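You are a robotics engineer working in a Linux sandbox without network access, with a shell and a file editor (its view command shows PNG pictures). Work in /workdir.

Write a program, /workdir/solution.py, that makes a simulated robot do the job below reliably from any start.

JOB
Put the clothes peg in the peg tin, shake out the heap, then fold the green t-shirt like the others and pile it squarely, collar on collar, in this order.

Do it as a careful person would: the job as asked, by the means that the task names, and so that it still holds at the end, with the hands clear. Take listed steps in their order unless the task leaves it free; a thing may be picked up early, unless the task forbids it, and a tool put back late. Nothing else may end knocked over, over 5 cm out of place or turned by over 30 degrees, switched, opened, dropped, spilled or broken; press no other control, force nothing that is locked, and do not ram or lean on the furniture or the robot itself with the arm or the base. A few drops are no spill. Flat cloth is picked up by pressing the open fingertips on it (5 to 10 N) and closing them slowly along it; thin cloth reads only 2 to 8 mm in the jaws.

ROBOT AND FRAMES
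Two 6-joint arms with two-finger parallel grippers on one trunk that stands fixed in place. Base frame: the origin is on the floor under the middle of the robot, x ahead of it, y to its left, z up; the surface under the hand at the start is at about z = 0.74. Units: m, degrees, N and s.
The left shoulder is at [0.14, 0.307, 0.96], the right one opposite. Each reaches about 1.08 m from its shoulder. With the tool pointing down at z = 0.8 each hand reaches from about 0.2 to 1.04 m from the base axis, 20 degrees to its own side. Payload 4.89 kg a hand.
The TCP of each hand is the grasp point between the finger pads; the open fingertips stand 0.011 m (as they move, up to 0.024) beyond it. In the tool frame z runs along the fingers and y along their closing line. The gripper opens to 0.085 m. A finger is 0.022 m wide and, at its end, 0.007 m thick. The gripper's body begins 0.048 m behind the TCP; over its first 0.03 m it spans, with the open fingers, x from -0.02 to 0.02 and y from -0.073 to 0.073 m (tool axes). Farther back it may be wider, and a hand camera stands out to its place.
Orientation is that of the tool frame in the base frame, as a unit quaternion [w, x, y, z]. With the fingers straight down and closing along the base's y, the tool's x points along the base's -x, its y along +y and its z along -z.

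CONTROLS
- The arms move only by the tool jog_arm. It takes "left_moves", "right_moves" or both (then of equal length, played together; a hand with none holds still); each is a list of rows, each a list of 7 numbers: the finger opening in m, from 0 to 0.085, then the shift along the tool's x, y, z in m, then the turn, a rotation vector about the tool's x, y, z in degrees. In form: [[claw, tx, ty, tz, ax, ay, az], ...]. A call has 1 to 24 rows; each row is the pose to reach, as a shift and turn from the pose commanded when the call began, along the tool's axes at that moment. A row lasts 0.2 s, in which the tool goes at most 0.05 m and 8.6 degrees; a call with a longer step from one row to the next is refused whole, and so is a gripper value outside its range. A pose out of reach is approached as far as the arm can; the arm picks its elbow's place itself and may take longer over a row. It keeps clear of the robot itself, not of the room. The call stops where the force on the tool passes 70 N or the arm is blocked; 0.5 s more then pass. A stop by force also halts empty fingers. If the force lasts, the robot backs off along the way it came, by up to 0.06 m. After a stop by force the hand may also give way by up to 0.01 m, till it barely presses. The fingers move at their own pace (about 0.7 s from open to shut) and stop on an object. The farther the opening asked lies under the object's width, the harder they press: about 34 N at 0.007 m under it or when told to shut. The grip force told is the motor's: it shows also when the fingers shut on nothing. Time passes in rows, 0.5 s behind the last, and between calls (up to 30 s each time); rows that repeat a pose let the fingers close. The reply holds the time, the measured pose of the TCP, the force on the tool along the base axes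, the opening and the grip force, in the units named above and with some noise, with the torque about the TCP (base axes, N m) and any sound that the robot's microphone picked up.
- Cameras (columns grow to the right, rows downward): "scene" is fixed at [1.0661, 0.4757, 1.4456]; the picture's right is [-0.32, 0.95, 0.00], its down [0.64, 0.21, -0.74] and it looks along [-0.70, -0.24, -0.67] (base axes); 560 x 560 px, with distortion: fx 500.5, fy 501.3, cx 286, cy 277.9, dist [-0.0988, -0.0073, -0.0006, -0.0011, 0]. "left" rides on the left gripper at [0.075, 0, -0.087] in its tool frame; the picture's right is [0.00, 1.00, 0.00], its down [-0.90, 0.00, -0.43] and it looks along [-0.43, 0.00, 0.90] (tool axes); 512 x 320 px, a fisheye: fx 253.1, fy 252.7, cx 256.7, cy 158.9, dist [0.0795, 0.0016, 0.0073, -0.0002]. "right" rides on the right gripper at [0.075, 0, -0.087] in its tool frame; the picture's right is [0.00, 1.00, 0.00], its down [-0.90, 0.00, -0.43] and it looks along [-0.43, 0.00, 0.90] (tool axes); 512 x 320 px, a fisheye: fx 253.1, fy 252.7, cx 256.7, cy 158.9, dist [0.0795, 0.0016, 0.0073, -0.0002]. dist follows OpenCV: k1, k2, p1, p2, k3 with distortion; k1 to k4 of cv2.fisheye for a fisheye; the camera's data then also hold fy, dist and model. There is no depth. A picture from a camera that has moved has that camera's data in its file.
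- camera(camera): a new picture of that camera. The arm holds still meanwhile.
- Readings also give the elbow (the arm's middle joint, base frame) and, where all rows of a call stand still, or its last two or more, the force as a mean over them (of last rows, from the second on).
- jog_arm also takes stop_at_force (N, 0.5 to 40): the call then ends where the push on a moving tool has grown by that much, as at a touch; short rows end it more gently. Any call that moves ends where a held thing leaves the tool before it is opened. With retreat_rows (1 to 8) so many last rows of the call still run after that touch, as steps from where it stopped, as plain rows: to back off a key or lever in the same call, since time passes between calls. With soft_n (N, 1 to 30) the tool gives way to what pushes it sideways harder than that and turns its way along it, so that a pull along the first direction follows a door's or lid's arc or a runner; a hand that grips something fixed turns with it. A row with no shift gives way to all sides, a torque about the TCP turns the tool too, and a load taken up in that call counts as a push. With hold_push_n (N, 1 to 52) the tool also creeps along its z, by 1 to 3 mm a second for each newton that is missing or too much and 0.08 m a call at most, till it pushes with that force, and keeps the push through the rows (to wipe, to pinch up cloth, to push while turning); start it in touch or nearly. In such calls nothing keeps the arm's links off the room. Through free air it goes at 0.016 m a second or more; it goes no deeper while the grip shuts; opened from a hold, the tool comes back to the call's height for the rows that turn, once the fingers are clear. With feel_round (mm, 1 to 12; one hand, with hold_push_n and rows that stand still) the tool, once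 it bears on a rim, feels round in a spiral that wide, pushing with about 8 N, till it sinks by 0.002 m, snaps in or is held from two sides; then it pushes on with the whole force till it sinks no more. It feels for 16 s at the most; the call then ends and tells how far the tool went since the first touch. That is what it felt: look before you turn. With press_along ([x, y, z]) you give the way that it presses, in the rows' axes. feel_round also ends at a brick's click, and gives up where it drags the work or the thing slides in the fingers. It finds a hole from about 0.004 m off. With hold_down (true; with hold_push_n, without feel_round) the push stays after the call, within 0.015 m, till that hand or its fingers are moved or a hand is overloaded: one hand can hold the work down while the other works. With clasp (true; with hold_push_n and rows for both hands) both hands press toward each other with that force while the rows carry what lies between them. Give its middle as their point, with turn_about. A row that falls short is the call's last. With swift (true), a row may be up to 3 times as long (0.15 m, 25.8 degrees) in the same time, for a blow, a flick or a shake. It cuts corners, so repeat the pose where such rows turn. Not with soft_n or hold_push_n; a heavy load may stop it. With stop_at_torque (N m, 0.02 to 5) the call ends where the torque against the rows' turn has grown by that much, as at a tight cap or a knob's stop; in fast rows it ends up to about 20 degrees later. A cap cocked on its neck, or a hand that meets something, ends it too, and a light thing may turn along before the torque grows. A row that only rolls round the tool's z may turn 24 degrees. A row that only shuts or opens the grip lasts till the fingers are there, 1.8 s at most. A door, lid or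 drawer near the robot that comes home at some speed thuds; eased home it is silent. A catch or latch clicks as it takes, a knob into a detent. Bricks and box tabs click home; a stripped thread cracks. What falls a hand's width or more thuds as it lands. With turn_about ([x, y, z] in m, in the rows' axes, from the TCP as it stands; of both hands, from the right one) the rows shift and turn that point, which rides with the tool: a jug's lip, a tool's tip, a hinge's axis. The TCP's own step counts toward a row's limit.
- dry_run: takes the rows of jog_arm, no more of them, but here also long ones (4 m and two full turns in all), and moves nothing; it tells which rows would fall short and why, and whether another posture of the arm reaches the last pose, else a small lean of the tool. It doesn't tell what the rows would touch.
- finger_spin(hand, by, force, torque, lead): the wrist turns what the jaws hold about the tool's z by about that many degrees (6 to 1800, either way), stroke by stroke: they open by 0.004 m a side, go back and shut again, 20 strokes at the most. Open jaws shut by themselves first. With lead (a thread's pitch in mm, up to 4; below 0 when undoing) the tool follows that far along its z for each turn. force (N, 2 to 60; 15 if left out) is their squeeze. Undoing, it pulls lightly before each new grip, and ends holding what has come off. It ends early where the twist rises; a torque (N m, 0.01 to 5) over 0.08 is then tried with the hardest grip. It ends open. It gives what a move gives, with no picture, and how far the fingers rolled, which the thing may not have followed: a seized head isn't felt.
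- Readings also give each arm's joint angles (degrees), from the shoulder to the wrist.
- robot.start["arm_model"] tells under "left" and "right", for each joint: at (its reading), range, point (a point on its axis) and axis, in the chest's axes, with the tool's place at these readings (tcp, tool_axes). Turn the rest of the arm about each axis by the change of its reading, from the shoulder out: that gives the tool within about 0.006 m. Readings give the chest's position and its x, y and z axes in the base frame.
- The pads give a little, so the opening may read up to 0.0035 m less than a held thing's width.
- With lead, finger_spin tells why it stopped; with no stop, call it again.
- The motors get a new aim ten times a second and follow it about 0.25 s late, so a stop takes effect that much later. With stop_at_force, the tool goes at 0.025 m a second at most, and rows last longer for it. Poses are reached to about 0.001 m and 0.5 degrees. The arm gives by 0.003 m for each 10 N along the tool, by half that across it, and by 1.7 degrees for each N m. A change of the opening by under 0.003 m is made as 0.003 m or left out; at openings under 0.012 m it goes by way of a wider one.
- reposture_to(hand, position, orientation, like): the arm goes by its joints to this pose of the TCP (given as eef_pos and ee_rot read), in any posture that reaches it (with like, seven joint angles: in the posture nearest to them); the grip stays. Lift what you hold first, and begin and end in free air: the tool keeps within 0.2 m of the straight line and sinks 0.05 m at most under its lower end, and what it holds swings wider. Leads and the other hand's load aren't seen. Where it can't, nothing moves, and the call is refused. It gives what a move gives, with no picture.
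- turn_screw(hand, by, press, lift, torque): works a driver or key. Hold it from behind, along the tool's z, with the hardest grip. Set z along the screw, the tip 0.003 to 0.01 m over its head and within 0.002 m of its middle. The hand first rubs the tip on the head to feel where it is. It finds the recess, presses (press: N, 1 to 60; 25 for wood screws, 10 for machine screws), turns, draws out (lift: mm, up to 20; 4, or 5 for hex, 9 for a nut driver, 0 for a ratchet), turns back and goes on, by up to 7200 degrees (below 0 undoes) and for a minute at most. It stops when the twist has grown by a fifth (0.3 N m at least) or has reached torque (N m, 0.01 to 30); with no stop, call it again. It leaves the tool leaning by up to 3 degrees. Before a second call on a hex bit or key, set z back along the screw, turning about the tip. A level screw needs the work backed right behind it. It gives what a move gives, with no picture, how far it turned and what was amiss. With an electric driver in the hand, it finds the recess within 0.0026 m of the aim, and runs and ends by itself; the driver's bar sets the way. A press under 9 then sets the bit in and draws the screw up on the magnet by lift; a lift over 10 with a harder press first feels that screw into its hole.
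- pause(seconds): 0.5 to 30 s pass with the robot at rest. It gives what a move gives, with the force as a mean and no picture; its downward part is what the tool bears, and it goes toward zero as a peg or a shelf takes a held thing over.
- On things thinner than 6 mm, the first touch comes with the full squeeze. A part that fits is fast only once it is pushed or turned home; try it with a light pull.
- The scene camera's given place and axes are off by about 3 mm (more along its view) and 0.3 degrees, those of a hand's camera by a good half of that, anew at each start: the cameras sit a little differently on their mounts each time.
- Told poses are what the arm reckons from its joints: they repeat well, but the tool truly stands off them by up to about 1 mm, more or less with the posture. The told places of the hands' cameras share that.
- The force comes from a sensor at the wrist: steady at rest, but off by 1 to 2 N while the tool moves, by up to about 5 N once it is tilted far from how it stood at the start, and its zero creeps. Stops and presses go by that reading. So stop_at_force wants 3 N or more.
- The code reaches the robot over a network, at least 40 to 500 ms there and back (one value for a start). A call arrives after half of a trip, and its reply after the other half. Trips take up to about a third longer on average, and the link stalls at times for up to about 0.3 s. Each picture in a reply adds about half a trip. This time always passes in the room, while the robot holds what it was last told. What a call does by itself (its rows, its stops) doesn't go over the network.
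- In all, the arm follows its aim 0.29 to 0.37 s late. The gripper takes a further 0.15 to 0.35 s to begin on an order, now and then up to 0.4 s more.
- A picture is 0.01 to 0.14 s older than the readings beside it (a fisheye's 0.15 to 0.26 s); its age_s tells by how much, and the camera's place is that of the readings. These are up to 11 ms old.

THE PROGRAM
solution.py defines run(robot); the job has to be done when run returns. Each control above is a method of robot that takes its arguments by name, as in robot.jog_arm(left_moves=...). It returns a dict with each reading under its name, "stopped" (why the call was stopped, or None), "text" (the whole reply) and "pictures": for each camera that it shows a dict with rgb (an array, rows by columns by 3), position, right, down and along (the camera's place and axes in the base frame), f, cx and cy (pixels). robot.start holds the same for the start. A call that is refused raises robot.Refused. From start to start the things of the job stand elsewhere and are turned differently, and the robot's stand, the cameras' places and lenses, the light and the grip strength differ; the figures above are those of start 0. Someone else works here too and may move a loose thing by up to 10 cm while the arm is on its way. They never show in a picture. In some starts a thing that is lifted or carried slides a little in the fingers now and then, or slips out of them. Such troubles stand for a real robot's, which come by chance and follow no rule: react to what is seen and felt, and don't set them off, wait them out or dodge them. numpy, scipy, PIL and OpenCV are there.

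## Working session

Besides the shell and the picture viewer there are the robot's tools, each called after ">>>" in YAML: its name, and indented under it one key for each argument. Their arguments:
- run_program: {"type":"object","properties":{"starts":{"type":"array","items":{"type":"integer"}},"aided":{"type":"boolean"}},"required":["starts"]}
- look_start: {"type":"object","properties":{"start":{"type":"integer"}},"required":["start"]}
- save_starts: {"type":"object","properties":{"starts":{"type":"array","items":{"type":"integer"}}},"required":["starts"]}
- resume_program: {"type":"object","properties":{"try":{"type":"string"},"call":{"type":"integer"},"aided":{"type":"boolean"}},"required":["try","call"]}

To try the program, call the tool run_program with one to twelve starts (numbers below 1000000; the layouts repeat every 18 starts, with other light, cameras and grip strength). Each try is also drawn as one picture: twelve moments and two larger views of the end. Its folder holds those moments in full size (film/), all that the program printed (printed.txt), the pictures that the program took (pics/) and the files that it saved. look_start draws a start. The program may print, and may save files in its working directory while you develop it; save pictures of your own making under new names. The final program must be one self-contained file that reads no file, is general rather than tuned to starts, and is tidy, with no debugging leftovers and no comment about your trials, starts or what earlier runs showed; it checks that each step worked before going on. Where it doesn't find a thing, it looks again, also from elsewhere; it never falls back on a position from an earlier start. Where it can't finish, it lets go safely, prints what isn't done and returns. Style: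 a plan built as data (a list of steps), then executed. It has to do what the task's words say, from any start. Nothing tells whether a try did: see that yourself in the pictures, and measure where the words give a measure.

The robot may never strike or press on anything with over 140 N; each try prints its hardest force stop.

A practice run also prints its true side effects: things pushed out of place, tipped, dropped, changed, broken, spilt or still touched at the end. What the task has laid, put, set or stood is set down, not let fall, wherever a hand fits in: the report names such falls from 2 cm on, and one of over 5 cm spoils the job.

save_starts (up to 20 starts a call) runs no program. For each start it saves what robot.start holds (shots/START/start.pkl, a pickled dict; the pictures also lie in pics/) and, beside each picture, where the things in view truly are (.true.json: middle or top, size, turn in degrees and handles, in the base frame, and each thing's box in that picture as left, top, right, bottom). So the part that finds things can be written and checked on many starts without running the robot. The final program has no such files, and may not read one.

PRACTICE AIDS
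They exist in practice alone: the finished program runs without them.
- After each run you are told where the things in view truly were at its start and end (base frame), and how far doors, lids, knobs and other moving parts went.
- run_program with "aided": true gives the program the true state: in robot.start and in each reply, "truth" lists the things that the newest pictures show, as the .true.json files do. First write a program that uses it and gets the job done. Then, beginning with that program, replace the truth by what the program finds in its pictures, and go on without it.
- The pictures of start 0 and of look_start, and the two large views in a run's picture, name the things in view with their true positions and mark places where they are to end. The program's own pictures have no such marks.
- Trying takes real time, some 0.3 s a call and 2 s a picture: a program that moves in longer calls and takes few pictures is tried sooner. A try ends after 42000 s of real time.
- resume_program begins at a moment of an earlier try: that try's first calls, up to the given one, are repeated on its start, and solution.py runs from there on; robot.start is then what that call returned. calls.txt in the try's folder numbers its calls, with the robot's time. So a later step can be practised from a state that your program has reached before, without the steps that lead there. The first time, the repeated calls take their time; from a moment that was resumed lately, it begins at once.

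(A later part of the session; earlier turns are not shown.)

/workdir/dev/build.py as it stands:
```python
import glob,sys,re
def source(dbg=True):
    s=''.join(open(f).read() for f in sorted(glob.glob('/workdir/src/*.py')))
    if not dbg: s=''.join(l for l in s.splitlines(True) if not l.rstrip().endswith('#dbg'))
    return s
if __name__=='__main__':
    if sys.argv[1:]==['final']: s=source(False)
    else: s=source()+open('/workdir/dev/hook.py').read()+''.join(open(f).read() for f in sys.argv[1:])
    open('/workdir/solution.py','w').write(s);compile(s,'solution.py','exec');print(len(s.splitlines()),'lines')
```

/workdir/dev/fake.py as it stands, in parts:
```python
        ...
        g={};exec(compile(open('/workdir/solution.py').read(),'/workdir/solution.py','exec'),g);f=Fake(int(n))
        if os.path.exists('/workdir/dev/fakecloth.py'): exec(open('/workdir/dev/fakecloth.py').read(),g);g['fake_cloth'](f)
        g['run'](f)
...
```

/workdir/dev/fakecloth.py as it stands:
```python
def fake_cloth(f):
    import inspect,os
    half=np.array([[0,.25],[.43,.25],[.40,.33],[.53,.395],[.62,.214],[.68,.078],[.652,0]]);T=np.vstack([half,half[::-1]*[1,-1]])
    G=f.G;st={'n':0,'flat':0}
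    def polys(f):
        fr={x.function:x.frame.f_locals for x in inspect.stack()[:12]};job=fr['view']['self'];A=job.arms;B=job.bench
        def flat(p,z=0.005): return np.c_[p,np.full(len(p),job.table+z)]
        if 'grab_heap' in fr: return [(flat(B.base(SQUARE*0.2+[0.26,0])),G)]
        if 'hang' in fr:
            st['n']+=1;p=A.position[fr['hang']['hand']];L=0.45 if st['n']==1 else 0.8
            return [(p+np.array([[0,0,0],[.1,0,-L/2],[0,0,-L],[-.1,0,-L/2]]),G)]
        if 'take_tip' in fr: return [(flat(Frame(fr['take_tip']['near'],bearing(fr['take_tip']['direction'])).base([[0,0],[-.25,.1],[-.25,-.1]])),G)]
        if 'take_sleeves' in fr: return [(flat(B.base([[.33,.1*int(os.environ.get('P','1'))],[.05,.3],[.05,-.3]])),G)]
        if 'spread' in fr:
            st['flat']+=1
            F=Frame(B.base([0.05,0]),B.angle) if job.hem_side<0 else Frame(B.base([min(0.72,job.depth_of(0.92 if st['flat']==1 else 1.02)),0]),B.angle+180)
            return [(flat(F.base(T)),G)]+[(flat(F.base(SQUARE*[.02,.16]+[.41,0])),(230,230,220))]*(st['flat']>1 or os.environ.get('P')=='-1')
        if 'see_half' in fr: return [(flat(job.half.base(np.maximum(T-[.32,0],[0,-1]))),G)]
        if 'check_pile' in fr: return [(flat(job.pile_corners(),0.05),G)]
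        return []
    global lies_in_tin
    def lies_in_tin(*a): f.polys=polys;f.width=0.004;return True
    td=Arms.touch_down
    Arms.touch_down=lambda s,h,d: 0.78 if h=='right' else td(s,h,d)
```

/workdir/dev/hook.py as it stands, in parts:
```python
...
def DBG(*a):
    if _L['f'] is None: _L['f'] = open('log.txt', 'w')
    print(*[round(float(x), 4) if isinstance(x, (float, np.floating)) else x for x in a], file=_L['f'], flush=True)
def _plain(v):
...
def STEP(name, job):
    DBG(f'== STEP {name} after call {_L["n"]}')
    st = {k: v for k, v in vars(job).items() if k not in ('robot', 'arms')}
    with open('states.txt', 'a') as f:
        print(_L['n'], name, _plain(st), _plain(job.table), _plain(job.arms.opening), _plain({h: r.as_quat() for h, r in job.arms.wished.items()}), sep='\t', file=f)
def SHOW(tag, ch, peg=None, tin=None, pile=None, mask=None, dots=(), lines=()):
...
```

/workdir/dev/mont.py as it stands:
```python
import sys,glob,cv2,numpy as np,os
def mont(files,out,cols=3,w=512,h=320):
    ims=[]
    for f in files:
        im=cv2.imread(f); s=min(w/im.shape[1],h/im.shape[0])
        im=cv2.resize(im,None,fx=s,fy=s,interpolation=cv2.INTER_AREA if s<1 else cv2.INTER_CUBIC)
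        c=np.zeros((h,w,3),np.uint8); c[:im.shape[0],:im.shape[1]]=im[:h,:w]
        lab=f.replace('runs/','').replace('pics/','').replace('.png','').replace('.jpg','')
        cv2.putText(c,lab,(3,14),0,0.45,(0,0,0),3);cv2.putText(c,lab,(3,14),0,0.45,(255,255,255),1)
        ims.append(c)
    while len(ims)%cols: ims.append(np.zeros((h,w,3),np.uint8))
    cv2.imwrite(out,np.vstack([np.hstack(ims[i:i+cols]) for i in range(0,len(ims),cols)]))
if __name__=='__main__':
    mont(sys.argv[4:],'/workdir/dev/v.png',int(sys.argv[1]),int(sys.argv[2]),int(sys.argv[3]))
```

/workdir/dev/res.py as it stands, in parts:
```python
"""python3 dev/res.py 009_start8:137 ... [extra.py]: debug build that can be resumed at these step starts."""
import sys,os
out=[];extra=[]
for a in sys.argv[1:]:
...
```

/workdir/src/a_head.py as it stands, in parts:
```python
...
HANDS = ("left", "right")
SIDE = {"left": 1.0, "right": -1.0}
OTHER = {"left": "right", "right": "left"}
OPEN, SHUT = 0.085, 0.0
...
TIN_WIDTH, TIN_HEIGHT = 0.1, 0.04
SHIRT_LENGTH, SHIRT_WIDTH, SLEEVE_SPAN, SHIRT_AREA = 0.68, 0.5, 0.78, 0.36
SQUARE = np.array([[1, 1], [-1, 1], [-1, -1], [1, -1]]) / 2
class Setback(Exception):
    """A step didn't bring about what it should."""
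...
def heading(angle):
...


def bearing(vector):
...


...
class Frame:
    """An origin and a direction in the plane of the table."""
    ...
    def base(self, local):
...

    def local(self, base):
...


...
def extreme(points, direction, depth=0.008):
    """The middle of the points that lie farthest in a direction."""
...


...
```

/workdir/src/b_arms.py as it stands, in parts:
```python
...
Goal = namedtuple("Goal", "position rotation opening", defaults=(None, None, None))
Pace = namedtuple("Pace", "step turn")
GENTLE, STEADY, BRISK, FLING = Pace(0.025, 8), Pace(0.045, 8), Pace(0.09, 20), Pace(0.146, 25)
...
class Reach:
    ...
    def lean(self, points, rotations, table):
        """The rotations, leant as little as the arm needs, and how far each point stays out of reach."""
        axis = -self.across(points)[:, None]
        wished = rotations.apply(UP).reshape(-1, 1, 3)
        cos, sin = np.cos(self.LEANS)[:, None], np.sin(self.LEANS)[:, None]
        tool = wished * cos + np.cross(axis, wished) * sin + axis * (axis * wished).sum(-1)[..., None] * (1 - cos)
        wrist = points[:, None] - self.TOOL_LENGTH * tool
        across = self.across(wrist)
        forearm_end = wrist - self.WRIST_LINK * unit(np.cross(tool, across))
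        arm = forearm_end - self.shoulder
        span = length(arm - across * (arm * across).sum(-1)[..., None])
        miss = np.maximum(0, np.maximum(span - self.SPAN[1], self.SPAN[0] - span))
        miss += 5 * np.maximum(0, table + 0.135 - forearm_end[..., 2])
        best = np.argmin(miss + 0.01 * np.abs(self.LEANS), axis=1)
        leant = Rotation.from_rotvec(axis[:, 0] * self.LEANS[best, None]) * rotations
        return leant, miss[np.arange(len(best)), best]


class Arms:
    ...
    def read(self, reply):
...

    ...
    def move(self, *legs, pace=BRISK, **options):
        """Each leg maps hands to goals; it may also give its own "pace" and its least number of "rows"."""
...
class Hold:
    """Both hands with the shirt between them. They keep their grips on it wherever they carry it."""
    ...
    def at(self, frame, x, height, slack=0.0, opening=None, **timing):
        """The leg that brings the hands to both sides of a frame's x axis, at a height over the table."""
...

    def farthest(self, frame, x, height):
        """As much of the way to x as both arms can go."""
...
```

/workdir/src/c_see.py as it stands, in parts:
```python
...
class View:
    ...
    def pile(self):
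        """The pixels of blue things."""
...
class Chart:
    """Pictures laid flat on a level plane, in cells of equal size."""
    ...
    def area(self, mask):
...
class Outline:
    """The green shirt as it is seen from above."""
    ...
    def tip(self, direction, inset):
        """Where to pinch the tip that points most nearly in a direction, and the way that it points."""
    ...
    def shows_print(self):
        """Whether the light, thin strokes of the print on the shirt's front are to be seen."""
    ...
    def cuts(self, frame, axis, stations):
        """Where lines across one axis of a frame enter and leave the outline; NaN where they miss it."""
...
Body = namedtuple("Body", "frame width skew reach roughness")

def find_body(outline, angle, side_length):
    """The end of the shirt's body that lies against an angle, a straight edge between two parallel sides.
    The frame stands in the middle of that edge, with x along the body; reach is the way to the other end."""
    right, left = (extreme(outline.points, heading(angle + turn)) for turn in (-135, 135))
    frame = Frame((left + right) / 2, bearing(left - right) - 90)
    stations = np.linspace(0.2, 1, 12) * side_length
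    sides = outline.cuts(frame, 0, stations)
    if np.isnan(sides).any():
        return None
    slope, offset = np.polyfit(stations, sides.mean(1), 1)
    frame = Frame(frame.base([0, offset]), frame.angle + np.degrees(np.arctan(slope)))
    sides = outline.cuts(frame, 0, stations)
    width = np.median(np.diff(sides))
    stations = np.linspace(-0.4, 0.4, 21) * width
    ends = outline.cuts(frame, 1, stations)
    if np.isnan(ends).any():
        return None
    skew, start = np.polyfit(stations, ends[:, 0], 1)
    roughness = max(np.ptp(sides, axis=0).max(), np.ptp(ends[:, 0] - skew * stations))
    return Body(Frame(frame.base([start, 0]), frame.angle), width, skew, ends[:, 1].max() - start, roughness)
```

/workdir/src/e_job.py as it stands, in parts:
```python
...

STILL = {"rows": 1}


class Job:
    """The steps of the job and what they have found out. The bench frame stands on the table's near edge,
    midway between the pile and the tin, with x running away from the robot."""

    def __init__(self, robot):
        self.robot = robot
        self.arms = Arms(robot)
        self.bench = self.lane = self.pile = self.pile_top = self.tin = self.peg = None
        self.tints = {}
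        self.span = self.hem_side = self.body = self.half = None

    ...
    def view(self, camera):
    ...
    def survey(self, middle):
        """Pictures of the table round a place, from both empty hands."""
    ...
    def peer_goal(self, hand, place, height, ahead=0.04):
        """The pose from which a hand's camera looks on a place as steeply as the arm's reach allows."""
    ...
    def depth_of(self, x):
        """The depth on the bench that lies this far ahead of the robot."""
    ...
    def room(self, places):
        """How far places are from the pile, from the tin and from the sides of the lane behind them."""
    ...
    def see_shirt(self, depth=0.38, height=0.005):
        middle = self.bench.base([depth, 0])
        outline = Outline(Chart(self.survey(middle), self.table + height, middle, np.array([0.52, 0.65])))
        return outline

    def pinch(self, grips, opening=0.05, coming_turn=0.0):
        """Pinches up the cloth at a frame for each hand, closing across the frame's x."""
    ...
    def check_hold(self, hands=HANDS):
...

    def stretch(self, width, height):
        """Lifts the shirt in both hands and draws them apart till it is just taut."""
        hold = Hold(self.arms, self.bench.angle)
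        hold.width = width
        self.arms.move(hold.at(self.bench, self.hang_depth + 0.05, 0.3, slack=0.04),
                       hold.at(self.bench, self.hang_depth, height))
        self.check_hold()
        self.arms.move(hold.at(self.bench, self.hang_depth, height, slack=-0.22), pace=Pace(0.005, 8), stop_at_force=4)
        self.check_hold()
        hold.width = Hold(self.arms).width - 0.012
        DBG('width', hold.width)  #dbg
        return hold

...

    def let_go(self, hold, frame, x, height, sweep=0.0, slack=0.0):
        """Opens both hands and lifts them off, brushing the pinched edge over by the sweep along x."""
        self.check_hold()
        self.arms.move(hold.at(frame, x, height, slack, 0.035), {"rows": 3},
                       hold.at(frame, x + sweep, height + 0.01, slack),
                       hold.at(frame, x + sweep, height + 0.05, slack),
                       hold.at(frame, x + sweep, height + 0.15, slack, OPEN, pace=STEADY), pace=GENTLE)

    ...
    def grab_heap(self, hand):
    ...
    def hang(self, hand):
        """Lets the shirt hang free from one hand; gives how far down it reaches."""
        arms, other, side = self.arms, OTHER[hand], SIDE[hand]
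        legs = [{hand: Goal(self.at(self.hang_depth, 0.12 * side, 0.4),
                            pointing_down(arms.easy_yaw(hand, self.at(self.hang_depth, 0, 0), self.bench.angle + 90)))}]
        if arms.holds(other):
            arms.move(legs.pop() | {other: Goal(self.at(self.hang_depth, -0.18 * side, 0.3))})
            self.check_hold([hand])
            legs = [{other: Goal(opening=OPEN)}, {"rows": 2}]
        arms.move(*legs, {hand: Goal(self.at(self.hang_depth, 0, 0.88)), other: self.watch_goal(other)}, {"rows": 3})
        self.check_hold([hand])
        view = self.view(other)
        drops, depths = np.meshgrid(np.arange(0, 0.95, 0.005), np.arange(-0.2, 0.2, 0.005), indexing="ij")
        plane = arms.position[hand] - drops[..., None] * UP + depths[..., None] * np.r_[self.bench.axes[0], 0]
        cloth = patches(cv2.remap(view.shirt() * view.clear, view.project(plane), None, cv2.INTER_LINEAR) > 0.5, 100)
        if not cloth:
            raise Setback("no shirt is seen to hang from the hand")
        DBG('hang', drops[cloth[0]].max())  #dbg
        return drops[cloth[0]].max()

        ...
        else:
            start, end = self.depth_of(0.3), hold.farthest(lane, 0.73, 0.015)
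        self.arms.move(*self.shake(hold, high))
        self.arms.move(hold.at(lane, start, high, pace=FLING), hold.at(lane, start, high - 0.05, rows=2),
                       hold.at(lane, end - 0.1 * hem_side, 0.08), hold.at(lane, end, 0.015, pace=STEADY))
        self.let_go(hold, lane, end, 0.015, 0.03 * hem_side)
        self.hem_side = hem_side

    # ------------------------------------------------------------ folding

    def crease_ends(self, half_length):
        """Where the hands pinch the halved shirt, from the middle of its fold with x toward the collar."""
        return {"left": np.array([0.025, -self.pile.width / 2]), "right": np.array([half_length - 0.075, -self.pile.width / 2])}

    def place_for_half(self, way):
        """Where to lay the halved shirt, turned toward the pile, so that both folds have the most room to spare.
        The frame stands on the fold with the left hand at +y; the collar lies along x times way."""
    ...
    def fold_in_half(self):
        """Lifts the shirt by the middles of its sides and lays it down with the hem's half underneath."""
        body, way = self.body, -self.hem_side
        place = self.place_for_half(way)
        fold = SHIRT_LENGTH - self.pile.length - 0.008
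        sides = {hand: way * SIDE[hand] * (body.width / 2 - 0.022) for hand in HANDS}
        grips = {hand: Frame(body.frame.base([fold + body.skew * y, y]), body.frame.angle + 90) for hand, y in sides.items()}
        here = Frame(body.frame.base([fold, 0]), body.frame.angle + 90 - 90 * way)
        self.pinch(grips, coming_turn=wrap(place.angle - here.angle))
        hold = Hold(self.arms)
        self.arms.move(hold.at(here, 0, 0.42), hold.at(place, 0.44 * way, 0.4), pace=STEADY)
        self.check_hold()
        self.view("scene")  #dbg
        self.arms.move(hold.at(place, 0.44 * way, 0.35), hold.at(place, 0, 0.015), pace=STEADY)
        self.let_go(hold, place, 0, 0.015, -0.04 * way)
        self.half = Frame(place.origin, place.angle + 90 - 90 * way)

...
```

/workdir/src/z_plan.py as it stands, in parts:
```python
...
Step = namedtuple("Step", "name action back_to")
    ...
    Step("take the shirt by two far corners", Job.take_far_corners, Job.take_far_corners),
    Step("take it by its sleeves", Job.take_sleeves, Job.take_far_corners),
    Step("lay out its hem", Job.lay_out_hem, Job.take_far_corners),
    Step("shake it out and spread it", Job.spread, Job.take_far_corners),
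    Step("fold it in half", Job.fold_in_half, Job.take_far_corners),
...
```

```bash
cd /workdir && python3 - <<'E'
p='src/e_job.py';s=open(p).read()
old=s[s.index('        if not cloth:\n            raise Setback("no shirt'):s.index('    # ------------------------------------------------------------ folding')]
new='''        DBG('hang', drops[cloth[0]].max() if cloth else 0)  #dbg
        return drops[cloth[0]].max() if cloth else SHIRT_LENGTH / 2

    def take_tip(self, hand, near, direction, *legs):
        """Runs the legs, then a free hand looks for a tip of the shirt near a place and pinches it.
        Tells whether the tip was pointed, as the hem's corners are, or blunt like a shoulder."""
        self.arms.move(*legs, {hand: self.peer_goal(hand, near + [0, 0.07 * SIDE[hand]], 0.27, 0)}, STILL)
        self.check_hold([OTHER[hand]])
        outline = Outline(Chart([self.view(hand)], self.table + 0.006, near, 0.3, 0.002))
        grip = outline.tip(direction, 0.023)
        SHOW('tip', outline.chart, mask=outline.mask, lines=[grip.base([[0, -0.025], [0, 0.025]])])  #dbg
        if self.room(grip.origin) < 0.04 or self.bench.local(grip.origin)[0] < 0.02:
            raise Setback("the shirt's tip lies where it can't be pinched")
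        self.pinch({hand: grip})
        reach = outline.points @ direction
        DBG('tip', self.bench.local(grip.origin), outline.chart.area(reach > reach.max() - 0.1))  #dbg
        return outline.chart.area(reach > reach.max() - 0.1) < 0.011

    def take_far_corners(self):
        """Passes the shirt from hand to hand by its lowest tip, till they hold the ends of its diagonal."""
        hand, depth = "right", self.hang_depth
        self.grab_heap(hand)
        for count in range(5):
            self.span, side = self.hang(hand), SIDE[hand]
            pointed = self.take_tip(
                OTHER[hand], self.bench.base([depth, -0.07 * side]), -side * self.bench.axes[1],
                {hand: Goal(self.at(depth, -0.1 * side, self.span + 0.01)), "rows": 4},
                {hand: Goal(self.at(depth, 0.23 * side, max(0.14, self.span - 0.25))), "pace": STEADY})
            if count and self.span > SHIRT_LENGTH:
                self.shoulder_hand = hand if pointed else OTHER[hand]
                return
            hand = OTHER[hand]
        raise Setback("the shirt doesn't come to hang at its full length")

    def change_grip(self, hand, width, rise, drop):
        """Hangs the shirt between the hands, one of them higher by the rise, and trails its lowest corner
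        onto the table; that hand then lets go and takes the corner."""
        arms, other, side = self.arms, OTHER[hand], SIDE[hand]

        def both(depth, height, **timing):
            return {hand: Goal(self.at(depth, side * width / 2, height + rise)),
                    other: Goal(self.at(depth, -side * width / 2, height))} | timing

        depth, high = self.hang_depth, 0.66 - rise / 2
        arms.move({each: Goal(self.at(depth, 0.17 * SIDE[each], 0.35)) for each in HANDS}, both(depth, high),
                  *shakes(lambda ahead, up: both(depth + ahead, high + up)), both(0.44, drop + 0.06, rows=5), STILL)
        arms.move(both(0.42, drop), both(0.07, drop - 0.3), pace=STEADY)
        self.check_hold([other])
        self.take_tip(hand, self.bench.base([0.3, -0.05 * side]), heading(self.bench.angle - 20 * side),
                      {hand: Goal(self.at(0.05, 0.2 * side, 0.08))}, {hand: Goal(opening=OPEN)}, {"rows": 3},
                      {hand: Goal(self.at(0.05, 0.2 * side, 0.2)),
                       other: Goal(self.at(0.07, -side * max(0.22, width / 2), drop - 0.32))})

    def holds_hem(self):
        """Lifts the shirt and draws the hands apart: the hem comes taut sooner than any other edge."""
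        hold = Hold(self.arms, self.bench.angle)
        hold.width = 0.72 * SHIRT_WIDTH
        self.arms.move(hold.at(self.bench, self.hang_depth + 0.05, 0.3), hold.at(self.bench, self.hang_depth, HIGH))
        self.check_hold()
        taut = self.arms.move(hold.at(self.bench, self.hang_depth, HIGH, slack=hold.width - SHIRT_WIDTH),
                              pace=Pace(0.005, 8), stop_at_force=4)
        self.check_hold()
        DBG('width', taut, Hold(self.arms).width)  #dbg
        return taut

    def take_hem(self):
        """Goes round the shirt from corner to corner, till the hands hold the two ends of its hem."""
        hand = self.shoulder_hand
        self.change_grip(hand, self.span - 0.13, 0, 0.48)
        for hand in (hand, OTHER[hand], hand, None):
            if self.holds_hem():
                return self.lay_by_hem(-1)
            if hand:
                self.change_grip(hand, 0.36, 0.34, 0.42)
        raise Setback("the hands don't find the hem")

    def lay_by_hem(self, hem_side):
        """Shakes the shirt by its hem and lays it out with the hem far from the robot (1) or near it (-1)."""
        hold, lane = Hold(self.arms, self.bench.angle), Frame(self.bench.base([0, -0.01]), self.bench.angle)
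        hold.width -= 0.008
        self.arms.move(*shakes(lambda ahead, up: hold.at(lane, self.hang_depth + ahead, HIGH + up, 0.02)), {"rows": 2})
        if hem_side < 0:
            start, end = hold.farthest(lane, 0.76, HIGH), 0.06
            legs = [hold.at(lane, start, HIGH, pace=FLING if start < 0.65 else BRISK),
                    hold.at(lane, start, HIGH - 0.08, rows=2)]
        else:
            end = hold.farthest(lane, 0.76, 0.03) - 0.03
            start = max(end - SHIRT_LENGTH, -0.05, self.depth_of(0.29))
            legs = [hold.at(lane, start, HIGH, pace=STEADY), {"rows": 2},
                    hold.at(lane, start, min(0.58, 0.9 * (end - start)))]
        self.arms.move(*legs, hold.at(lane, end - 0.1 * hem_side, 0.08), hold.at(lane, end, 0.015, pace=STEADY))
        self.let_go(hold, lane, end, 0.015, 0.03 * hem_side)
        self.hem_side = hem_side

    def spread(self):
        """Takes the shirt up by its hem and lays it out anew, till it lies open with its front up.
        Laying it the other way round turns it over."""
        for attempt in range(6):
            outline = self.see_shirt()
            front_up = outline.shows_print()
            body = self.body = find_body(outline, self.bench.angle + 90 + 90 * self.hem_side)
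            SHOW('flat', outline.chart, mask=outline.mask, lines=[self.body.frame.base(np.array([[.32, .5], [0, .5], [0, 0], [self.body.reach, 0], [0, 0], [0, -.5], [.32, -.5]]) * [1, self.body.width])] if self.body else [])  #dbg
            DBG('flat', outline.area / SHIRT_AREA, front_up, _plain(self.body))  #dbg
            if (front_up and body and outline.area > (0.84 - 0.04 * attempt) * SHIRT_AREA
                    and body.width > 0.93 * SHIRT_WIDTH and body.roughness < 0.04 and abs(body.skew) < 0.12):
                return
            grips = {hand: outline.tip([self.hem_side, SIDE[hand]] @ self.bench.axes, 0.025) for hand in HANDS}
            if outline.area < (0.6 if attempt else 0.4) * SHIRT_AREA:
                break
            self.pinch(grips)
            if not self.holds_hem():
                break
            self.lay_by_hem(self.hem_side if front_up else -self.hem_side)
        raise Setback("the shirt doesn't come to lie open")

'''
s=s.replace(old,new)
old=s[s.index('    def stretch('):s.index('    def let_go')]
s=s.replace(old,'')
s=s.replace('''STILL = {"rows": 1}
''','''STILL = {"rows": 1}
HIGH = SHIRT_LENGTH + 0.04


def shakes(leg_at):
    """Two sharp shakes; leg_at gives the leg that takes the hands so far ahead and up."""
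    return [leg_at(0.07, 0.1) | {"pace": FLING}, STILL, leg_at(0, 0) | {"pace": FLING}, STILL] * 2
''')
s=s.replace("self.span = self.hem_side","self.span = self.shoulder_hand = self.hem_side")
s=s.replace("fold = SHIRT_LENGTH - self.pile.length - 0.008","fold = body.reach - self.pile.length - 0.008")
s=s.replace("body.frame.base([fold + body.skew * y, y])","body.frame.base([fold, y])")
s=s.replace('''        outline = Outline(Chart(self.survey(middle), self.table + height, middle, np.array([0.52, 0.65])))
        return outline
''','''        return Outline(Chart(self.survey(middle), self.table + height, middle, np.array([0.52, 0.65])))
''')
open(p,'w').write(s)

p='src/c_see.py';s=open(p).read()
old=s[s.index('def find_body'):]
new='''def find_body(outline, angle):
    """The shirt's body: a straight hem, lying against an angle, between two parallel sides.
    The frame stands in the middle of the hem, with x along the body; reach is the way to the collar."""
    right, left = (extreme(outline.points, heading(angle + turn)) for turn in (-135, 135))
    frame = Frame((left + right) / 2, bearing(left - right) - 90)
    stations = np.linspace(0.1, 0.45, 12) * SHIRT_LENGTH
    sides = outline.cuts(frame, 0, stations)
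    if np.isnan(sides).any():
        return None
    slope, offset = np.polyfit(stations, sides.mean(1), 1)
    frame = Frame(frame.base([0, offset]), frame.angle + np.degrees(np.arctan(slope)))
    sides = outline.cuts(frame, 0, stations)
    width = np.median(np.diff(sides))
    stations = np.linspace(-0.4, 0.4, 61) * width
    ends = outline.cuts(frame, 1, stations)
    if np.isnan(ends).any() or width < 0.6 * SHIRT_WIDTH:
        return None
    hem, top = ends.T
    skew, start = np.polyfit(stations, hem, 1)
    roughness = max(np.ptp(sides, axis=0).max(), np.ptp(hem - skew * stations))
    peaks = [top[np.abs(stations - side * 0.085) < 0.045].max() for side in SIDE.values()]
    collar_shows = min(peaks) > top[np.abs(stations) < 0.03].min() + 0.007
    DBG('collar', np.array(peaks) - start, top[np.abs(stations) < 0.03].min() - start, collar_shows)  #dbg
    reach = np.mean(peaks) - start if collar_shows else SHIRT_LENGTH
    return Body(Frame(frame.base([start, 0]), frame.angle), width, skew, reach, roughness)
'''
s=s.replace(old,new);open(p,'w').write(s)

p='src/a_head.py';s=open(p).read()
s=s.replace("SHIRT_LENGTH, SHIRT_WIDTH, SLEEVE_SPAN, SHIRT_AREA = 0.68, 0.5, 0.78, 0.36","SHIRT_LENGTH, SHIRT_WIDTH, SLEEVE_SPAN, SHIRT_AREA = 0.68, 0.48, 0.78, 0.35")
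open(p,'w').write(s)
p='src/b_arms.py';s=open(p).read()
s=s.replace("table + 0.135","table + 0.19")
open(p,'w').write(s)
p='src/z_plan.py';s=open(p).read()
s=s.replace('''    Step("take it by its sleeves", Job.take_sleeves, Job.take_far_corners),
    Step("lay out its hem", Job.lay_out_hem, Job.take_far_corners),
''','''    Step("take it by its hem", Job.take_hem, Job.take_far_corners),
''')
open(p,'w').write(s)
p='dev/fakecloth.py';s=open(p).read()
s=s.replace("[[0,.25],[.43,.25],[.40,.33],[.53,.395],","[[0,.24],[.43,.24],[.42,.29],[.55,.3],")
open(p,'w').write(s)
E
grep -h "top_z\|basket" runs/009_start1/truth.txt | head -1 | python3 -c "
import sys,ast
for t in ast.literal_eval(sys.stdin.read().split(' ',1)[1]): print({k:v for k,v in t.items() if k!='box'})"
python3 dev/build.py && for P in 1 -1; do P=$P timeout 500 python3 dev/fake.py 3 0 14 2>&1 | tail -30;grep -h "half place" /tmp/fk_{3,0,14}.txt; done
```

```text
{'name': 'clothes peg', 'centre': [0.281, 0.218, 0.737], 'size': [0.074, 0.015, 0.012], 'yaw': 88.0, 'tilt': 0, 'foot_top_z': [0.731, 0.743]}
{'name': 'peg tin', 'top': [0.367, 0.318, 0.735], 'size': [0.09, 0.09], 'yaw': -93.0}
{'name': 'green work t-shirt', 'centre': [0.497, 0.005, 0.786], 'corners': [[0.58, -0.079, 0.767], [0.559, 0.114, 0.733], [0.445, 0.104, 0.74], [0.453, -0.089, 0.8]], 'top_z': 0.9, 'own_corners': [[0.583, -0.021, 0.733], [0.542, -0.007, 0.733], [0.566, 0.056, 0.749], [0.574, 0.041, 0.732]], 'lies_open': 0.1, 'neck': [0.478, 0.011, 0.827]}
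{'name': 'peg tin', 'centre': [0.367, 0.318, 0.751], 'size': [0.1, 0.1, 0.04], 'yaw': -93.0, 'tilt': 0, 'foot_top_z': [0.731, 0.771]}
{'name': 'grey work shorts', 'centre': [0.691, 0.509, 0.771], 'corners': [[0.788, 0.409, 0.738], [0.75, 0.629, 0.737], [0.581, 0.597, 0.747], [0.663, 0.4, 0.739]], 'top_z': 0.869, 'own_corners': [[0.657, 0.452, 0.738], [0.762, 0.423, 0.738], [0.744, 0.611, 0.738], [0.625, 0.531, 0.738]], 'lies_open': 0.2, 'neck': [0.599, 0.59, 0.737]}
{'name': 'small laundry basket', 'centre': [0.693, 0.51, 0.776], 'size': [0.24, 0.265, 0.09], 'yaw': -85.0, 'tilt': 0, 'foot_top_z': [0.731, 0.821]}
1239 lines
Done: the peg is in its tin and the green t-shirt lies folded on the pile.
# 3
 48[   3| 96.3] REACH left row 21 [ 1.01 -0.06  1.15] 0.812 90 -34
Done: the peg is in its tin and the green t-shirt lies folded on the pile.
# 0

Done: the peg is in its tin and the green t-shirt lies folded on the pile.
# 14
 62[   4|127.3] REACH left row 4 [ 0.34 -0.56  1.33] 0.813 90 14 REACH left row 5 [ 0.34 -0.6   1.33] 0.849 90 13 REACH left r
 64[   4|132.0] REACH left row 0 [ 0.34 -0.6   1.32] 0.844 90 13 REACH left row 1 [ 0.34 -0.6   1.3 ] 0.839 90 13 REACH left r
 66[   4|135.9] REACH left row 0 [ 0.6  -0.56  1.01] 0.848 90 26 REACH left row 1 [ 0.57 -0.56  1.  ] 0.840 90 25 REACH left r
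 68[   4|139.0] REACH left row 0 [ 0.36 -0.6   0.82] 0.820 90 14 REACH left row 1 [ 0.36 -0.6   0.82] 0.820 90 14 REACH left r
half place 1 -0.123 [0.15 0.16] -65.0 [ 1  5 15 10] [-0.13  -0.128 -0.018 -0.007]
half place 1 0.0307 [0.17 0.06] -45.0 [16 10 15 25] [0.023 0.027 0.033 0.036]
half place 1 -0.0228 [0.21 0.24] -80.0 [10  9  1 15] [-0.03  -0.027 -0.001  0.023]
Done: the peg is in its tin and the green t-shirt lies folded on the pile.
# 3
 48[   3| 96.3] REACH left row 21 [ 1.01 -0.06  1.15] 0.812 90 -34
Done: the peg is in its tin and the green t-shirt lies folded on the pile.
# 0

Done: the peg is in its tin and the green t-shirt lies folded on the pile.
# 14
 62[   4|127.3] REACH left row 4 [ 0.34 -0.56  1.33] 0.813 90 14 REACH left row 5 [ 0.34 -0.6   1.33] 0.849 90 13 REACH left r
 64[   4|132.0] REACH left row 0 [ 0.34 -0.6   1.32] 0.844 90 13 REACH left row 1 [ 0.34 -0.6   1.3 ] 0.839 90 13 REACH left r
 66[   4|135.9] REACH left row 0 [ 0.6  -0.56  1.01] 0.848 90 26 REACH left row 1 [ 0.57 -0.56  1.  ] 0.840 90 25 REACH left r
 68[   4|139.0] REACH left row 0 [ 0.36 -0.6   0.82] 0.820 90 14 REACH left row 1 [ 0.36 -0.6   0.82] 0.820 90 14 REACH left r
half place 1 -0.123 [0.15 0.16] -65.0 [ 1  5 15 10] [-0.13  -0.128 -0.018 -0.007]
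half place 1 0.0307 [0.17 0.06] -45.0 [16 10 15 25] [0.023 0.027 0.033 0.036]
half place 1 -0.0228 [0.21 0.24] -80.0 [10  9  1 15] [-0.03  -0.027 -0.001  0.023]
```

```bash
cd /workdir && python3 dev/res.py 009_start8:137
```

```text
1240 lines
009_start8 137 351.8 137 fold its sides under and pile it
```

>>> run_program:
  starts: [1,2,3,5,7,14]
  aided: true

```text
start 1: the program ran to its end; ended at 324 s after 128 calls; force stops 0; side effects: none; picture: runs/010_start1/film.png
truly, at the start (base frame, m): clothes peg middle [0.281, 0.218, 0.737], turned 88.0 degrees; peg tin top [0.367, 0.318, 0.735], turned -93.0 degrees; green work t-shirt middle [0.497, 0.005, 0.786], its own corners (two of the hem, then the upper outer ends) [[0.583, -0.021, 0.733], [0.542, -0.007, 0.733], [0.566, 0.056, 0.749], [0.574, 0.041, 0.732]], the middle of its top edge [0.478, 0.011, 0.827], 10% lying open; peg tin middle [0.367, 0.318, 0.751], turned -93.0 degrees; grey work shorts middle [0.691, 0.509, 0.771], its own corners (two of the hem, then the upper outer ends) [[0.657, 0.452, 0.738], [0.762, 0.423, 0.738], [0.744, 0.611, 0.738], [0.625, 0.531, 0.738]], the middle of its top edge [0.599, 0.59, 0.737], 20% lying open; small laundry basket middle [0.693, 0.51, 0.776], turned -85.0 degrees
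truly, at the end (base frame, m): clothes peg middle [0.366, 0.315, 0.741], turned 129.0 degrees; peg tin top [0.367, 0.318, 0.735], turned -93.0 degrees; green work t-shirt middle [0.46, -0.429, 0.786], its own corners (two of the hem, then the upper outer ends) [[0.437, -0.54, 0.773], [0.469, -0.54, 0.781], [0.533, -0.472, 0.785], [0.401, -0.516, 0.772]], the middle of its top edge [0.495, -0.618, 0.772], 27% lying open; folded blue t-shirt middle [0.476, -0.46, 0.76], turned -168.0 degrees; folded red t-shirt middle [0.48, -0.467, 0.74], turned -169.0 degrees; peg tin middle [0.367, 0.318, 0.751], turned -93.0 degrees
Done: the peg is in its tin and the green t-shirt lies folded on the pile.

start 2: the program ran to its end; ended at 397 s after 156 calls; force stops 0; side effects: work tee is still touched; picture: runs/010_start2/film.png
truly, at the start (base frame, m): clothes peg middle [0.394, 0.279, 0.756], turned -5.0 degrees; peg tin top [0.42, 0.455, 0.754], turned 54.0 degrees; green work t-shirt middle [0.579, 0.074, 0.79], its own corners (two of the hem, then the upper outer ends) [[0.69, 0.08, 0.752], [0.568, 0.046, 0.751], [0.671, 0.174, 0.753], [0.658, 0.007, 0.751]], the middle of its top edge [0.462, 0.106, 0.753], 12% lying open; peg tin middle [0.42, 0.455, 0.77], turned 54.0 degrees; grey work shorts middle [0.819, 0.56, 0.79], its own corners (two of the hem, then the upper outer ends) [[0.779, 0.506, 0.756], [0.881, 0.467, 0.756], [0.881, 0.656, 0.756], [0.755, 0.587, 0.756]], the middle of its top edge [0.734, 0.649, 0.756], 20% lying open; small laundry basket middle [0.821, 0.56, 0.795], turned -90.0 degrees
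truly, at the end (base frame, m): clothes peg middle [0.415, 0.453, 0.76], turned 9.0 degrees; peg tin top [0.42, 0.455, 0.754], turned 54.0 degrees; green work t-shirt middle [0.475, 0.105, 1.172], its own corners (two of the hem, then the upper outer ends) [[0.53, -0.084, 1.46], [0.531, 0.296, 1.494], [0.437, 0.306, 0.97], [0.517, -0.108, 0.98]], the middle of its top edge [0.484, 0.099, 0.859], 11% lying open
Setback in 'shake it out and spread it': a pinch caught no cloth

start 3: the program ran to its end; ended at 381 s after 154 calls; force stops 0; side effects: work tee is still touched; picture: runs/010_start3/film.png
truly, at the start (base frame, m): clothes peg middle [0.687, 0.372, 0.738], turned 142.0 degrees; peg tin top [0.747, 0.513, 0.736], turned -77.0 degrees; green work t-shirt middle [0.798, 0.104, 0.786], its own corners (two of the hem, then the upper outer ends) [[0.873, 0.054, 0.733], [0.837, 0.079, 0.733], [0.879, 0.133, 0.749], [0.882, 0.116, 0.733]], the middle of its top edge [0.781, 0.115, 0.828], 10% lying open; folded blue t-shirt middle [0.627, -0.332, 0.761], turned 171.0 degrees; folded red t-shirt middle [0.624, -0.339, 0.741], turned 169.0 degrees
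truly, at the end (base frame, m): clothes peg middle [0.752, 0.51, 0.742], turned 150.0 degrees; peg tin top [0.747, 0.513, 0.736], turned -77.0 degrees; green work t-shirt middle [0.53, -0.105, 0.923], its own corners (two of the hem, then the upper outer ends) [[0.691, -0.275, 0.973], [0.417, 0.083, 0.977], [0.369, 0.059, 0.752], [0.741, -0.202, 0.78]], the middle of its top edge [0.582, -0.01, 0.733], 19% lying open; folded blue t-shirt middle [0.627, -0.332, 0.761], turned 171.0 degrees; folded red t-shirt middle [0.624, -0.339, 0.741], turned 169.0 degrees
Setback in 'take it by its hem': the shirt has slipped out of the fingers

start 5: the program ran to its end; ended at 353 s after 140 calls; force stops 0; side effects: work tee is still touched; picture: runs/010_start5/film.png
truly, at the start (base frame, m): clothes peg middle [0.544, 0.269, 0.75], turned 117.0 degrees; peg tin top [0.632, 0.394, 0.748], turned -91.0 degrees; green work t-shirt middle [0.716, 0.035, 0.785], its own corners (two of the hem, then the upper outer ends) [[0.827, 0.031, 0.747], [0.702, 0.008, 0.746], [0.816, 0.127, 0.748], [0.789, -0.039, 0.746]], the middle of its top edge [0.602, 0.077, 0.747], 12% lying open; peg tin middle [0.632, 0.394, 0.764], turned -91.0 degrees
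truly, at the end (base frame, m): clothes peg middle [0.63, 0.395, 0.754], turned 136.0 degrees; peg tin top [0.632, 0.394, 0.748], turned -91.0 degrees; green work t-shirt middle [0.79, 0.042, 0.749], its own corners (two of the hem, then the upper outer ends) [[0.58, -0.234, 0.771], [1.028, -0.224, 0.749], [1.089, 0.222, 0.76], [0.446, 0.16, 0.707]], the middle of its top edge [0.759, 0.33, 0.747], 84% lying open; small laundry basket middle [1.0, 0.498, 0.789], turned -95.0 degrees; grey work shorts middle [0.998, 0.497, 0.784], its own corners (two of the hem, then the upper outer ends) [[0.954, 0.447, 0.751], [1.052, 0.4, 0.751], [1.068, 0.588, 0.751], [0.936, 0.53, 0.751]], the middle of its top edge [0.922, 0.593, 0.751], 20% lying open; small laundry basket middle [0.927, -0.528, 0.789], turned -94.0 degrees
Setback in 'take it by its hem': the green t-shirt isn't in view

start 7: the program ran to its end; ended at 347 s after 171 calls; force stops 0; side effects: none; picture: runs/010_start7/film.png
truly, at the start (base frame, m): clothes peg middle [0.345, 0.351, 0.738], turned -172.0 degrees; peg tin top [0.427, 0.528, 0.736], turned -61.0 degrees; green work t-shirt middle [0.499, 0.147, 0.772], its own corners (two of the hem, then the upper outer ends) [[0.388, 0.147, 0.734], [0.511, 0.174, 0.733], [0.401, 0.052, 0.735], [0.423, 0.218, 0.733]], the middle of its top edge [0.614, 0.108, 0.735], 12% lying open; peg tin middle [0.427, 0.528, 0.752], turned -61.0 degrees; grey work shorts middle [0.78, 0.605, 0.772], its own corners (two of the hem, then the upper outer ends) [[0.737, 0.554, 0.738], [0.837, 0.51, 0.738], [0.847, 0.699, 0.738], [0.717, 0.636, 0.738]], the middle of its top edge [0.701, 0.699, 0.738], 20% lying open
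truly, at the end (base frame, m): clothes peg middle [0.432, 0.524, 0.742], turned 165.0 degrees; peg tin top [0.427, 0.528, 0.736], turned -61.0 degrees; green work t-shirt middle [0.369, -0.281, 0.785], its own corners (two of the hem, then the upper outer ends) [[0.345, -0.407, 0.777], [0.307, -0.396, 0.786], [0.441, -0.321, 0.781], [0.309, -0.334, 0.772]], the middle of its top edge [0.38, -0.456, 0.773], 24% lying open; peg tin middle [0.427, 0.528, 0.752], turned -61.0 degrees; folded blue t-shirt middle [0.408, -0.311, 0.761], turned 177.0 degrees; folded red t-shirt middle [0.403, -0.319, 0.741], turned 175.0 degrees; grey work shorts middle [0.78, 0.605, 0.772], its own corners (two of the hem, then the upper outer ends) [[0.737, 0.554, 0.738], [0.837, 0.51, 0.738], [0.847, 0.699, 0.738], [0.717, 0.636, 0.738]], the middle of its top edge [0.701, 0.699, 0.738], 20% lying open; small laundry basket middle [0.782, 0.606, 0.777], turned -93.0 degrees
Setback in 'put the peg in the tin': the peg isn't between the fingers
Setback in 'fold its sides under and pile it': a move was cut short: stopped in row 12 (right hand): the arm was blocked (arm near the robot's body); the commanded pose is now the measured one
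Setback in 'take the shirt by two far corners': a pinch caught no cloth
Setback in 'take the shirt by two far corners': a pinch caught no cloth
Setback in 'take the shirt by two far corners': a pinch caught no cloth
Setback in 'take the shirt by two far corners': a pinch caught no cloth
Setback in 'take the shirt by two far corners': a pinch caught no cloth
Setback in 'take the shirt by two far corners': a pinch caught no cloth
Setback in 'take the shirt by two far corners': a pinch caught no cloth
Not done: take the shirt by two far corners; take it by its hem; shake it out and spread it; fold it in half; fold its sides under and pile it; see that it lies squarely

start 14: the program ran to its end; ended at 375 s after 158 calls; force stops 0; side effects: work tee is still touched; picture: runs/010_start14/film.png
truly, at the start (base frame, m): clothes peg middle [0.33, -0.065, 0.744], turned -134.0 degrees; peg tin top [0.316, 0.079, 0.742], turned -84.0 degrees; green work t-shirt middle [0.507, -0.274, 0.792], its own corners (two of the hem, then the upper outer ends) [[0.419, -0.251, 0.74], [0.461, -0.263, 0.739], [0.438, -0.327, 0.756], [0.43, -0.312, 0.739]], the middle of its top edge [0.526, -0.279, 0.834], 10% lying open; grey work shorts middle [0.702, 0.229, 0.778], its own corners (two of the hem, then the upper outer ends) [[0.669, 0.171, 0.744], [0.774, 0.145, 0.744], [0.751, 0.332, 0.744], [0.634, 0.248, 0.744]], the middle of its top edge [0.607, 0.307, 0.744], 20% lying open; small laundry basket middle [0.704, 0.229, 0.783], turned -83.0 degrees; peg tin middle [0.316, 0.079, 0.758], turned -84.0 degrees
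truly, at the end (base frame, m): clothes peg middle [0.316, 0.081, 0.748], turned -39.0 degrees; peg tin top [0.316, 0.079, 0.742], turned -84.0 degrees; green work t-shirt middle [0.611, -0.241, 1.188], its own corners (two of the hem, then the upper outer ends) [[0.65, -0.515, 1.3], [0.684, -0.385, 0.96], [0.594, 0.028, 1.209], [0.632, -0.299, 0.958]], the middle of its top edge [0.568, -0.002, 1.193], 16% lying open
Setback in 'shake it out and spread it': a pinch caught no cloth
Setback in 'shake it out and spread it': the shirt doesn't come to lie open
```

```bash
cd /workdir; cat > dev/sum.sh <<'E'
for d in "$@"; do echo "## $d $(grep -o '^ *[0-9]*\[[^]]*\]' $d/log.txt | grep -v ' 0.0\]' | tail -1)"; grep -E "^(== STEP|SETBACK|hang|width|flat|half |final|TIME|Traceback|[A-Za-z]*Error)" $d/log.txt | grep -v "STEP \(find\|meas\|put\)" | sed -E 's/== STEP (.{1,9}).* after call /[\1 /; s/Body\(Frame\([^)]*\),/B(/; s/([0-9]\.[0-9]{3})[0-9]+/\1/g; s/a move was cut short: //; s/; the commanded.*//; s/  +/ /g' | cut -c1-110 | tr '\n' ';' ; echo; done
E
bash dev/sum.sh $(ls -d runs/01*_start*)
```

```text
## runs/010_start1 127[3653|323.5]
[take the 33;hang 0.535;hang 0.735;[take it b 50;width False 0.479;width True 0.378;[shake it 71;flat 0.651 False B(0.383,0.142,0.680,0.034);width True 0.352;flat 0.669 True B(0.392,-0.015,0.680,0.030);width True 0.369;flat 0.786 True B(0.438,0.047,0.624,0.023);width True 0.390;flat 0.822 True B(0.451,0.049,0.637,0.029);[fold it i 104;half place -1 0.042 [0.57 0.04] 40.0 [10 12 25 0] [0.034 0.034 0.05 0.05 ];[fold its 110;half 0.358 [-0.237 0.23 ] -0.008 -0.010 0.008;[see that 126;final [-0.207 -0.149] [0.179 0.133] 0.176 0.134;
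## runs/010_start14 158[4220|375.4]
[take the 31;hang 0.5;hang 0.755;[take it b 48;width False 0.479;width True 0.454;[shake it 69;flat 0.780 False B(0.420,0.030,0.680,0.014);width True 0.414;flat 0.776 True B(0.438,-0.005,0.622,0.019);SETBACK a pinch caught no cloth;[take the 88;hang 0.315;hang 0.65;hang 0.73;[take it b 114;width True 0.474;[shake it 126;flat 0.376 False B(0.294,-0.689,0.680,0.076);SETBACK the shirt doesn't come to lie open;[take the 131;hang 0.39;hang 0.665;hang 0.705;[take it b 157;TIME UP;
## runs/010_start2 156[4206|396.9]
[take the 31;hang 0.37;hang 0.71;[take it b 48;width False 0.479;width True 0.362;[shake it 69;flat 0.563 False B(0.321,0.086,0.680,0.036);width True 0.364;flat 0.702 True B(0.400,0.060,0.610,0.049);SETBACK a pinch caught no cloth;[take the 88;hang 0.525;hang 0.715;[take it b 107;width True 0.397;[shake it 119;flat 0.741 False B(0.382,0.123,0.628,0.050);width True 0.380;flat 0.682 True B(0.378,0.117,0.680,0.020);width True 0.363;flat 0.740 True B(0.384,0.176,0.680,0.022);width True 0.353;flat 0.735 True B(0.397,0.117,0.680,0.026);width True 0.360;TIME UP;
## runs/010_start3 154[4232|381.3]
[take the 31;hang 0.505;hang 0.74;[take it b 48;width False 0.479;SETBACK the shirt has slipped out of the fingers;[take the 70;hang 0.585;hang 0.71;[take it b 87;width False 0.479;width True 0.427;[shake it 108;flat 0.642 False B(0.379,-0.158,0.680,0.034);width True 0.394;flat 0.705 True B(0.428,-0.147,0.553,0.016);width True 0.394;flat 0.695 True B(0.456,-0.113,0.525,0.011);width True 0.387;flat 0.685 True B(0.456,-0.079,0.680,0.011);width True 0.392;flat 0.699 True B(0.459,-0.014,0.525,0.007);[fold it i 151;half place -1 -0.004 [0.33 0.04] 50.0 [18 12 25 20] [-0.013 -0.01 0.005 0.019];TIME UP;
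## runs/010_start5 140[4208|353.1]
[take the 31;hang 0.38;hang 0.695;[take it b 48;width False 0.480;SETBACK the green t-shirt isn't in view;[take the 66;hang 0.665;hang 0.745;[take it b 83;width True 0.422;[shake it 95;flat 0.643 False B(0.453,0.019,0.680,0.039);width True 0.429;flat 0.727 True B(0.494,-0.092,0.680,0.083);width True 0.458;flat 0.857 True B(0.584,-0.125,0.680,0.069);width True 0.458;flat 0.845 True B(0.569,-0.145,0.680,0.074);width True 0.468;flat 0.840 True B(0.570,-0.124,0.680,0.074);TIME UP;
## runs/010_start7 171[2957|347.2]
SETBACK the peg isn't between the fingers;[take the 48;hang 0;hang 0.74;[take it b 65;width False 0.481;width True 0.417;[shake it 86;flat 0.868 True B(0.456,-0.087,0.638,0.019);[fold it i 89;half place 1 0.038 [0.33 0.06] -50.0 [16 5 10 25] [0.03 0.037 0.042 0.043];[fold its 95;half 0.355 [-0.235 0.24 ] 0.014 -0.011 0.008;SETBACK stopped in row 12 (right hand): the arm was blocked (arm near the robot's body);[take the 113;SETBACK a pinch caught no cloth;[take the 123;SETBACK a pinch caught no cloth;[take the 131;SETBACK a pinch caught no cloth;[take the 139;SETBACK a pinch caught no cloth;[take the 147;SETBACK a pinch caught no cloth;[take the 155;SETBACK a pinch caught no cloth;[take the 163;SETBACK a pinch caught no cloth;
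```

```bash
cd /workdir && python3 dev/mont.py 4 390 390 runs/010_start1/s*_half.png $(ls runs/010_start1/pics/*scene.png | tail -3) runs/010_start1/s*_final.png runs/010_start7/s*_half.png $(ls runs/010_start7/pics/*scene.png | tail -1) $(ls runs/010_start7/s*_heap.png | sed -n 2p); sed -n '/fold its sides/,/see that/p' runs/010_start1/log.txt | grep -v "pic [lr]" | sed 's/  */ /g' | cut -c1-200 | tail -12;  sed -n '/fold its sides/,/after call 131/p' runs/010_start7/log.txt | grep -v "pic [lr]" | sed 's/  */ /g' | cut -c1-260 | sed -n '8,26p'
```

```text
half 0.3585 [-0.237 0.23 ] -0.0085 -0.0107 0.0084
117[3164|292.3] 10 sw l:[0.691 0.161 0.766] F[-1 0 0] g50.5 r:[ 0.515 -0.028 0.766] F[0 1 1] g50.5 
118[3264|296.7] 10 ho l:[0.692 0.161 0.759] F[ 1 -1 8] g6.5 r:[ 0.516 -0.028 0.759] F[ 0 -1 9] g4.9 
119[3378|303.1] 24 l:[ 0.469 -0.18 1.35 ] F[-1 0 -2] g4.9 r:[ 0.447 -0.412 1.352] F[ 0 0 -1] g4.3 
120[3418|305.6] 8 l:[ 0.308 -0.328 1.346] F[-1 0 -2] g4.9 r:[ 0.368 -0.589 1.348] F[0 2 0] g4.3 
121[3423| 0.0] pic scene [[0.294,-0.565,0.975],[0.359,-0.57,1.216],[0.316,-0.511,1.133],[0.396,-0.509,0.858]] [0.37,-0.638,1.211] 0.1 1.346
122[3503|311.7] 19 l:[ 0.589 -0.274 1.034] F[-1 0 0] g4.9 r:[ 0.645 -0.529 1.033] F[-1 1 -1] g4.3 
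123[3507| 0.0] pic scene [[0.443,-0.537,0.788],[0.625,-0.511,0.903],[0.58,-0.458,0.819],[0.402,-0.515,0.777]] [0.675,-0.571,0.896] 0.2 1.03
124[3593|317.2] 16 l:[ 0.324 -0.336 0.814] F[1 0 1] g4.9 r:[ 0.379 -0.587 0.815] F[-1 1 1] g4.3 
125[3601| 0.0] pic scene [[0.436,-0.54,0.773],[0.468,-0.541,0.781],[0.533,-0.472,0.786],[0.401,-0.516,0.772]] [0.495,-0.618,0.772] 0.26 0.823
126[3636|319.8] 11 l:[ 0.299 -0.341 0.821] F[-1 0 1] g34.8 r:[ 0.338 -0.595 0.824] F[ 0 0 -1] g35.6 left hand out of reach, approached as far as the arm can: row 6 (row 6: the arm would meet the other
== STEP see that it lies squarely after call 126
102[1978|213.9] 10 sw l:[0.494 0.125 0.762] F[0 0 1] g50.4 r:[ 0.641 -0.084 0.762] F[1 0 0] g50.4 
103[2048|218.3] 10 ho l:[0.494 0.125 0.76 ] F[1 0 7] g6.4 r:[ 0.642 -0.084 0.76 ] F[-1 1 8] g6.4 
104[2135|224.0] 24 l:[ 0.372 -0.049 1.35 ] F[ 0 0 -1] g6.0 r:[ 0.407 -0.288 1.35 ] F[ 1 0 -2] g6.0 
105[2167|226.2] 7 l:[ 0.282 -0.148 1.35 ] F[ 0 -1 0] g6.0 r:[ 0.271 -0.404 1.351] F[ 1 0 -1] g6.0 
106[2170| 0.0] pic scene [[0.235,-0.396,0.95],[0.257,-0.394,1.276],[0.239,-0.321,1.14],[0.323,-0.332,0.861]] [0.265,-0.459,1.211] 0.09 1.349
107[2265|231.9] 19 l:[ 0.565 -0.164 1.036] F[ 0 -1 0] g6.0 r:[ 0.555 -0.418 1.036] F[ 0 0 -2] g6.0 
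108[2268| 0.0] pic scene [[0.374,-0.413,0.803],[0.541,-0.408,0.963],[0.519,-0.337,0.826],[0.308,-0.334,0.775]] [0.56,-0.477,0.899] 0.21 1.035
109[2368|237.2] 16 l:[ 0.291 -0.151 0.816] F[ 1 -1 1] g6.0 r:[ 0.288 -0.409 0.812] F[1 0 1] g6.0 
110[2373| 0.0] pic scene [[0.343,-0.41,0.777],[0.306,-0.397,0.782],[0.45,-0.336,0.78],[0.309,-0.334,0.772]] [0.385,-0.468,0.773] 0.25 0.818
111[2421|240.4] 13 l:[ 0.249 -0.147 0.887] F[-1 0 0] g59.2 r:[ 0.244 -0.407 0.887] F[-1 1 1] g59.2 right hand out of reach, approached as far as the arm can: row 11 (row 11: the arm would meet the robot's body; short by 0.004 m and 1.0 degrees) | stops so far:
SETBACK a move was cut short: stopped in row 12 (right hand): the arm was blocked (arm near the robot's body); the commanded pose is now the measured one
112[2422|242.0] 3 l:[ 0.251 -0.148 0.908] F[0 0 0] g85.2 r:[ 0.244 -0.407 0.897] F[0 0 0] g85.2 right hand out of reach, approached as far as the arm can: row 1 (row 1: the arm would meet the robot's body; short by 0.011 m and 4.0 degrees) | stops so far: 1
113[2424|243.6] 4 sw l:[ 0.251 -0.148 0.908] F[0 0 0] g85.2 r:[ 0.244 -0.407 0.897] F[1 1 0] g85.2 stops so far: 1
== STEP take the shirt by two far corners after call 113
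114[2425|244.6] 9 sw l:[ 0.273 -0.096 0.948] F[0 0 0] g85.2 r:[ 0.244 -0.407 0.897] F[1 1 0] g85.2 right hand out of reach, approached as far as the arm can: row 1 (row 1: the arm would meet the robot's body; short by 0.06 m and 19.0 degrees) | stops so far: 1
 show s21_heap
117[2430|248.6] 9 sw l:[0.507 0.62 1.015] F[ 0 -2 0] g85.2 stops so far: 1
118[2431|250.2] 8 sw r:[ 0.245 -0.407 0.897] F[0 0 0] g78.0 right hand out of reach, approached as far as the arm can: row 1 (row 1: the arm would meet the robot's body; short by 0.058 m and 26.0 degrees) | stops so far: 1
119[2433|251.8] 10 ho r:[ 0.245 -0.407 0.897] F[-1 0 0] g50.0 right hand out of reach, approached as far as the arm can: row 1 (row 1: the arm would meet the robot's body; short by 0.0 m and 1.0 degrees) | stops so far: 1
```

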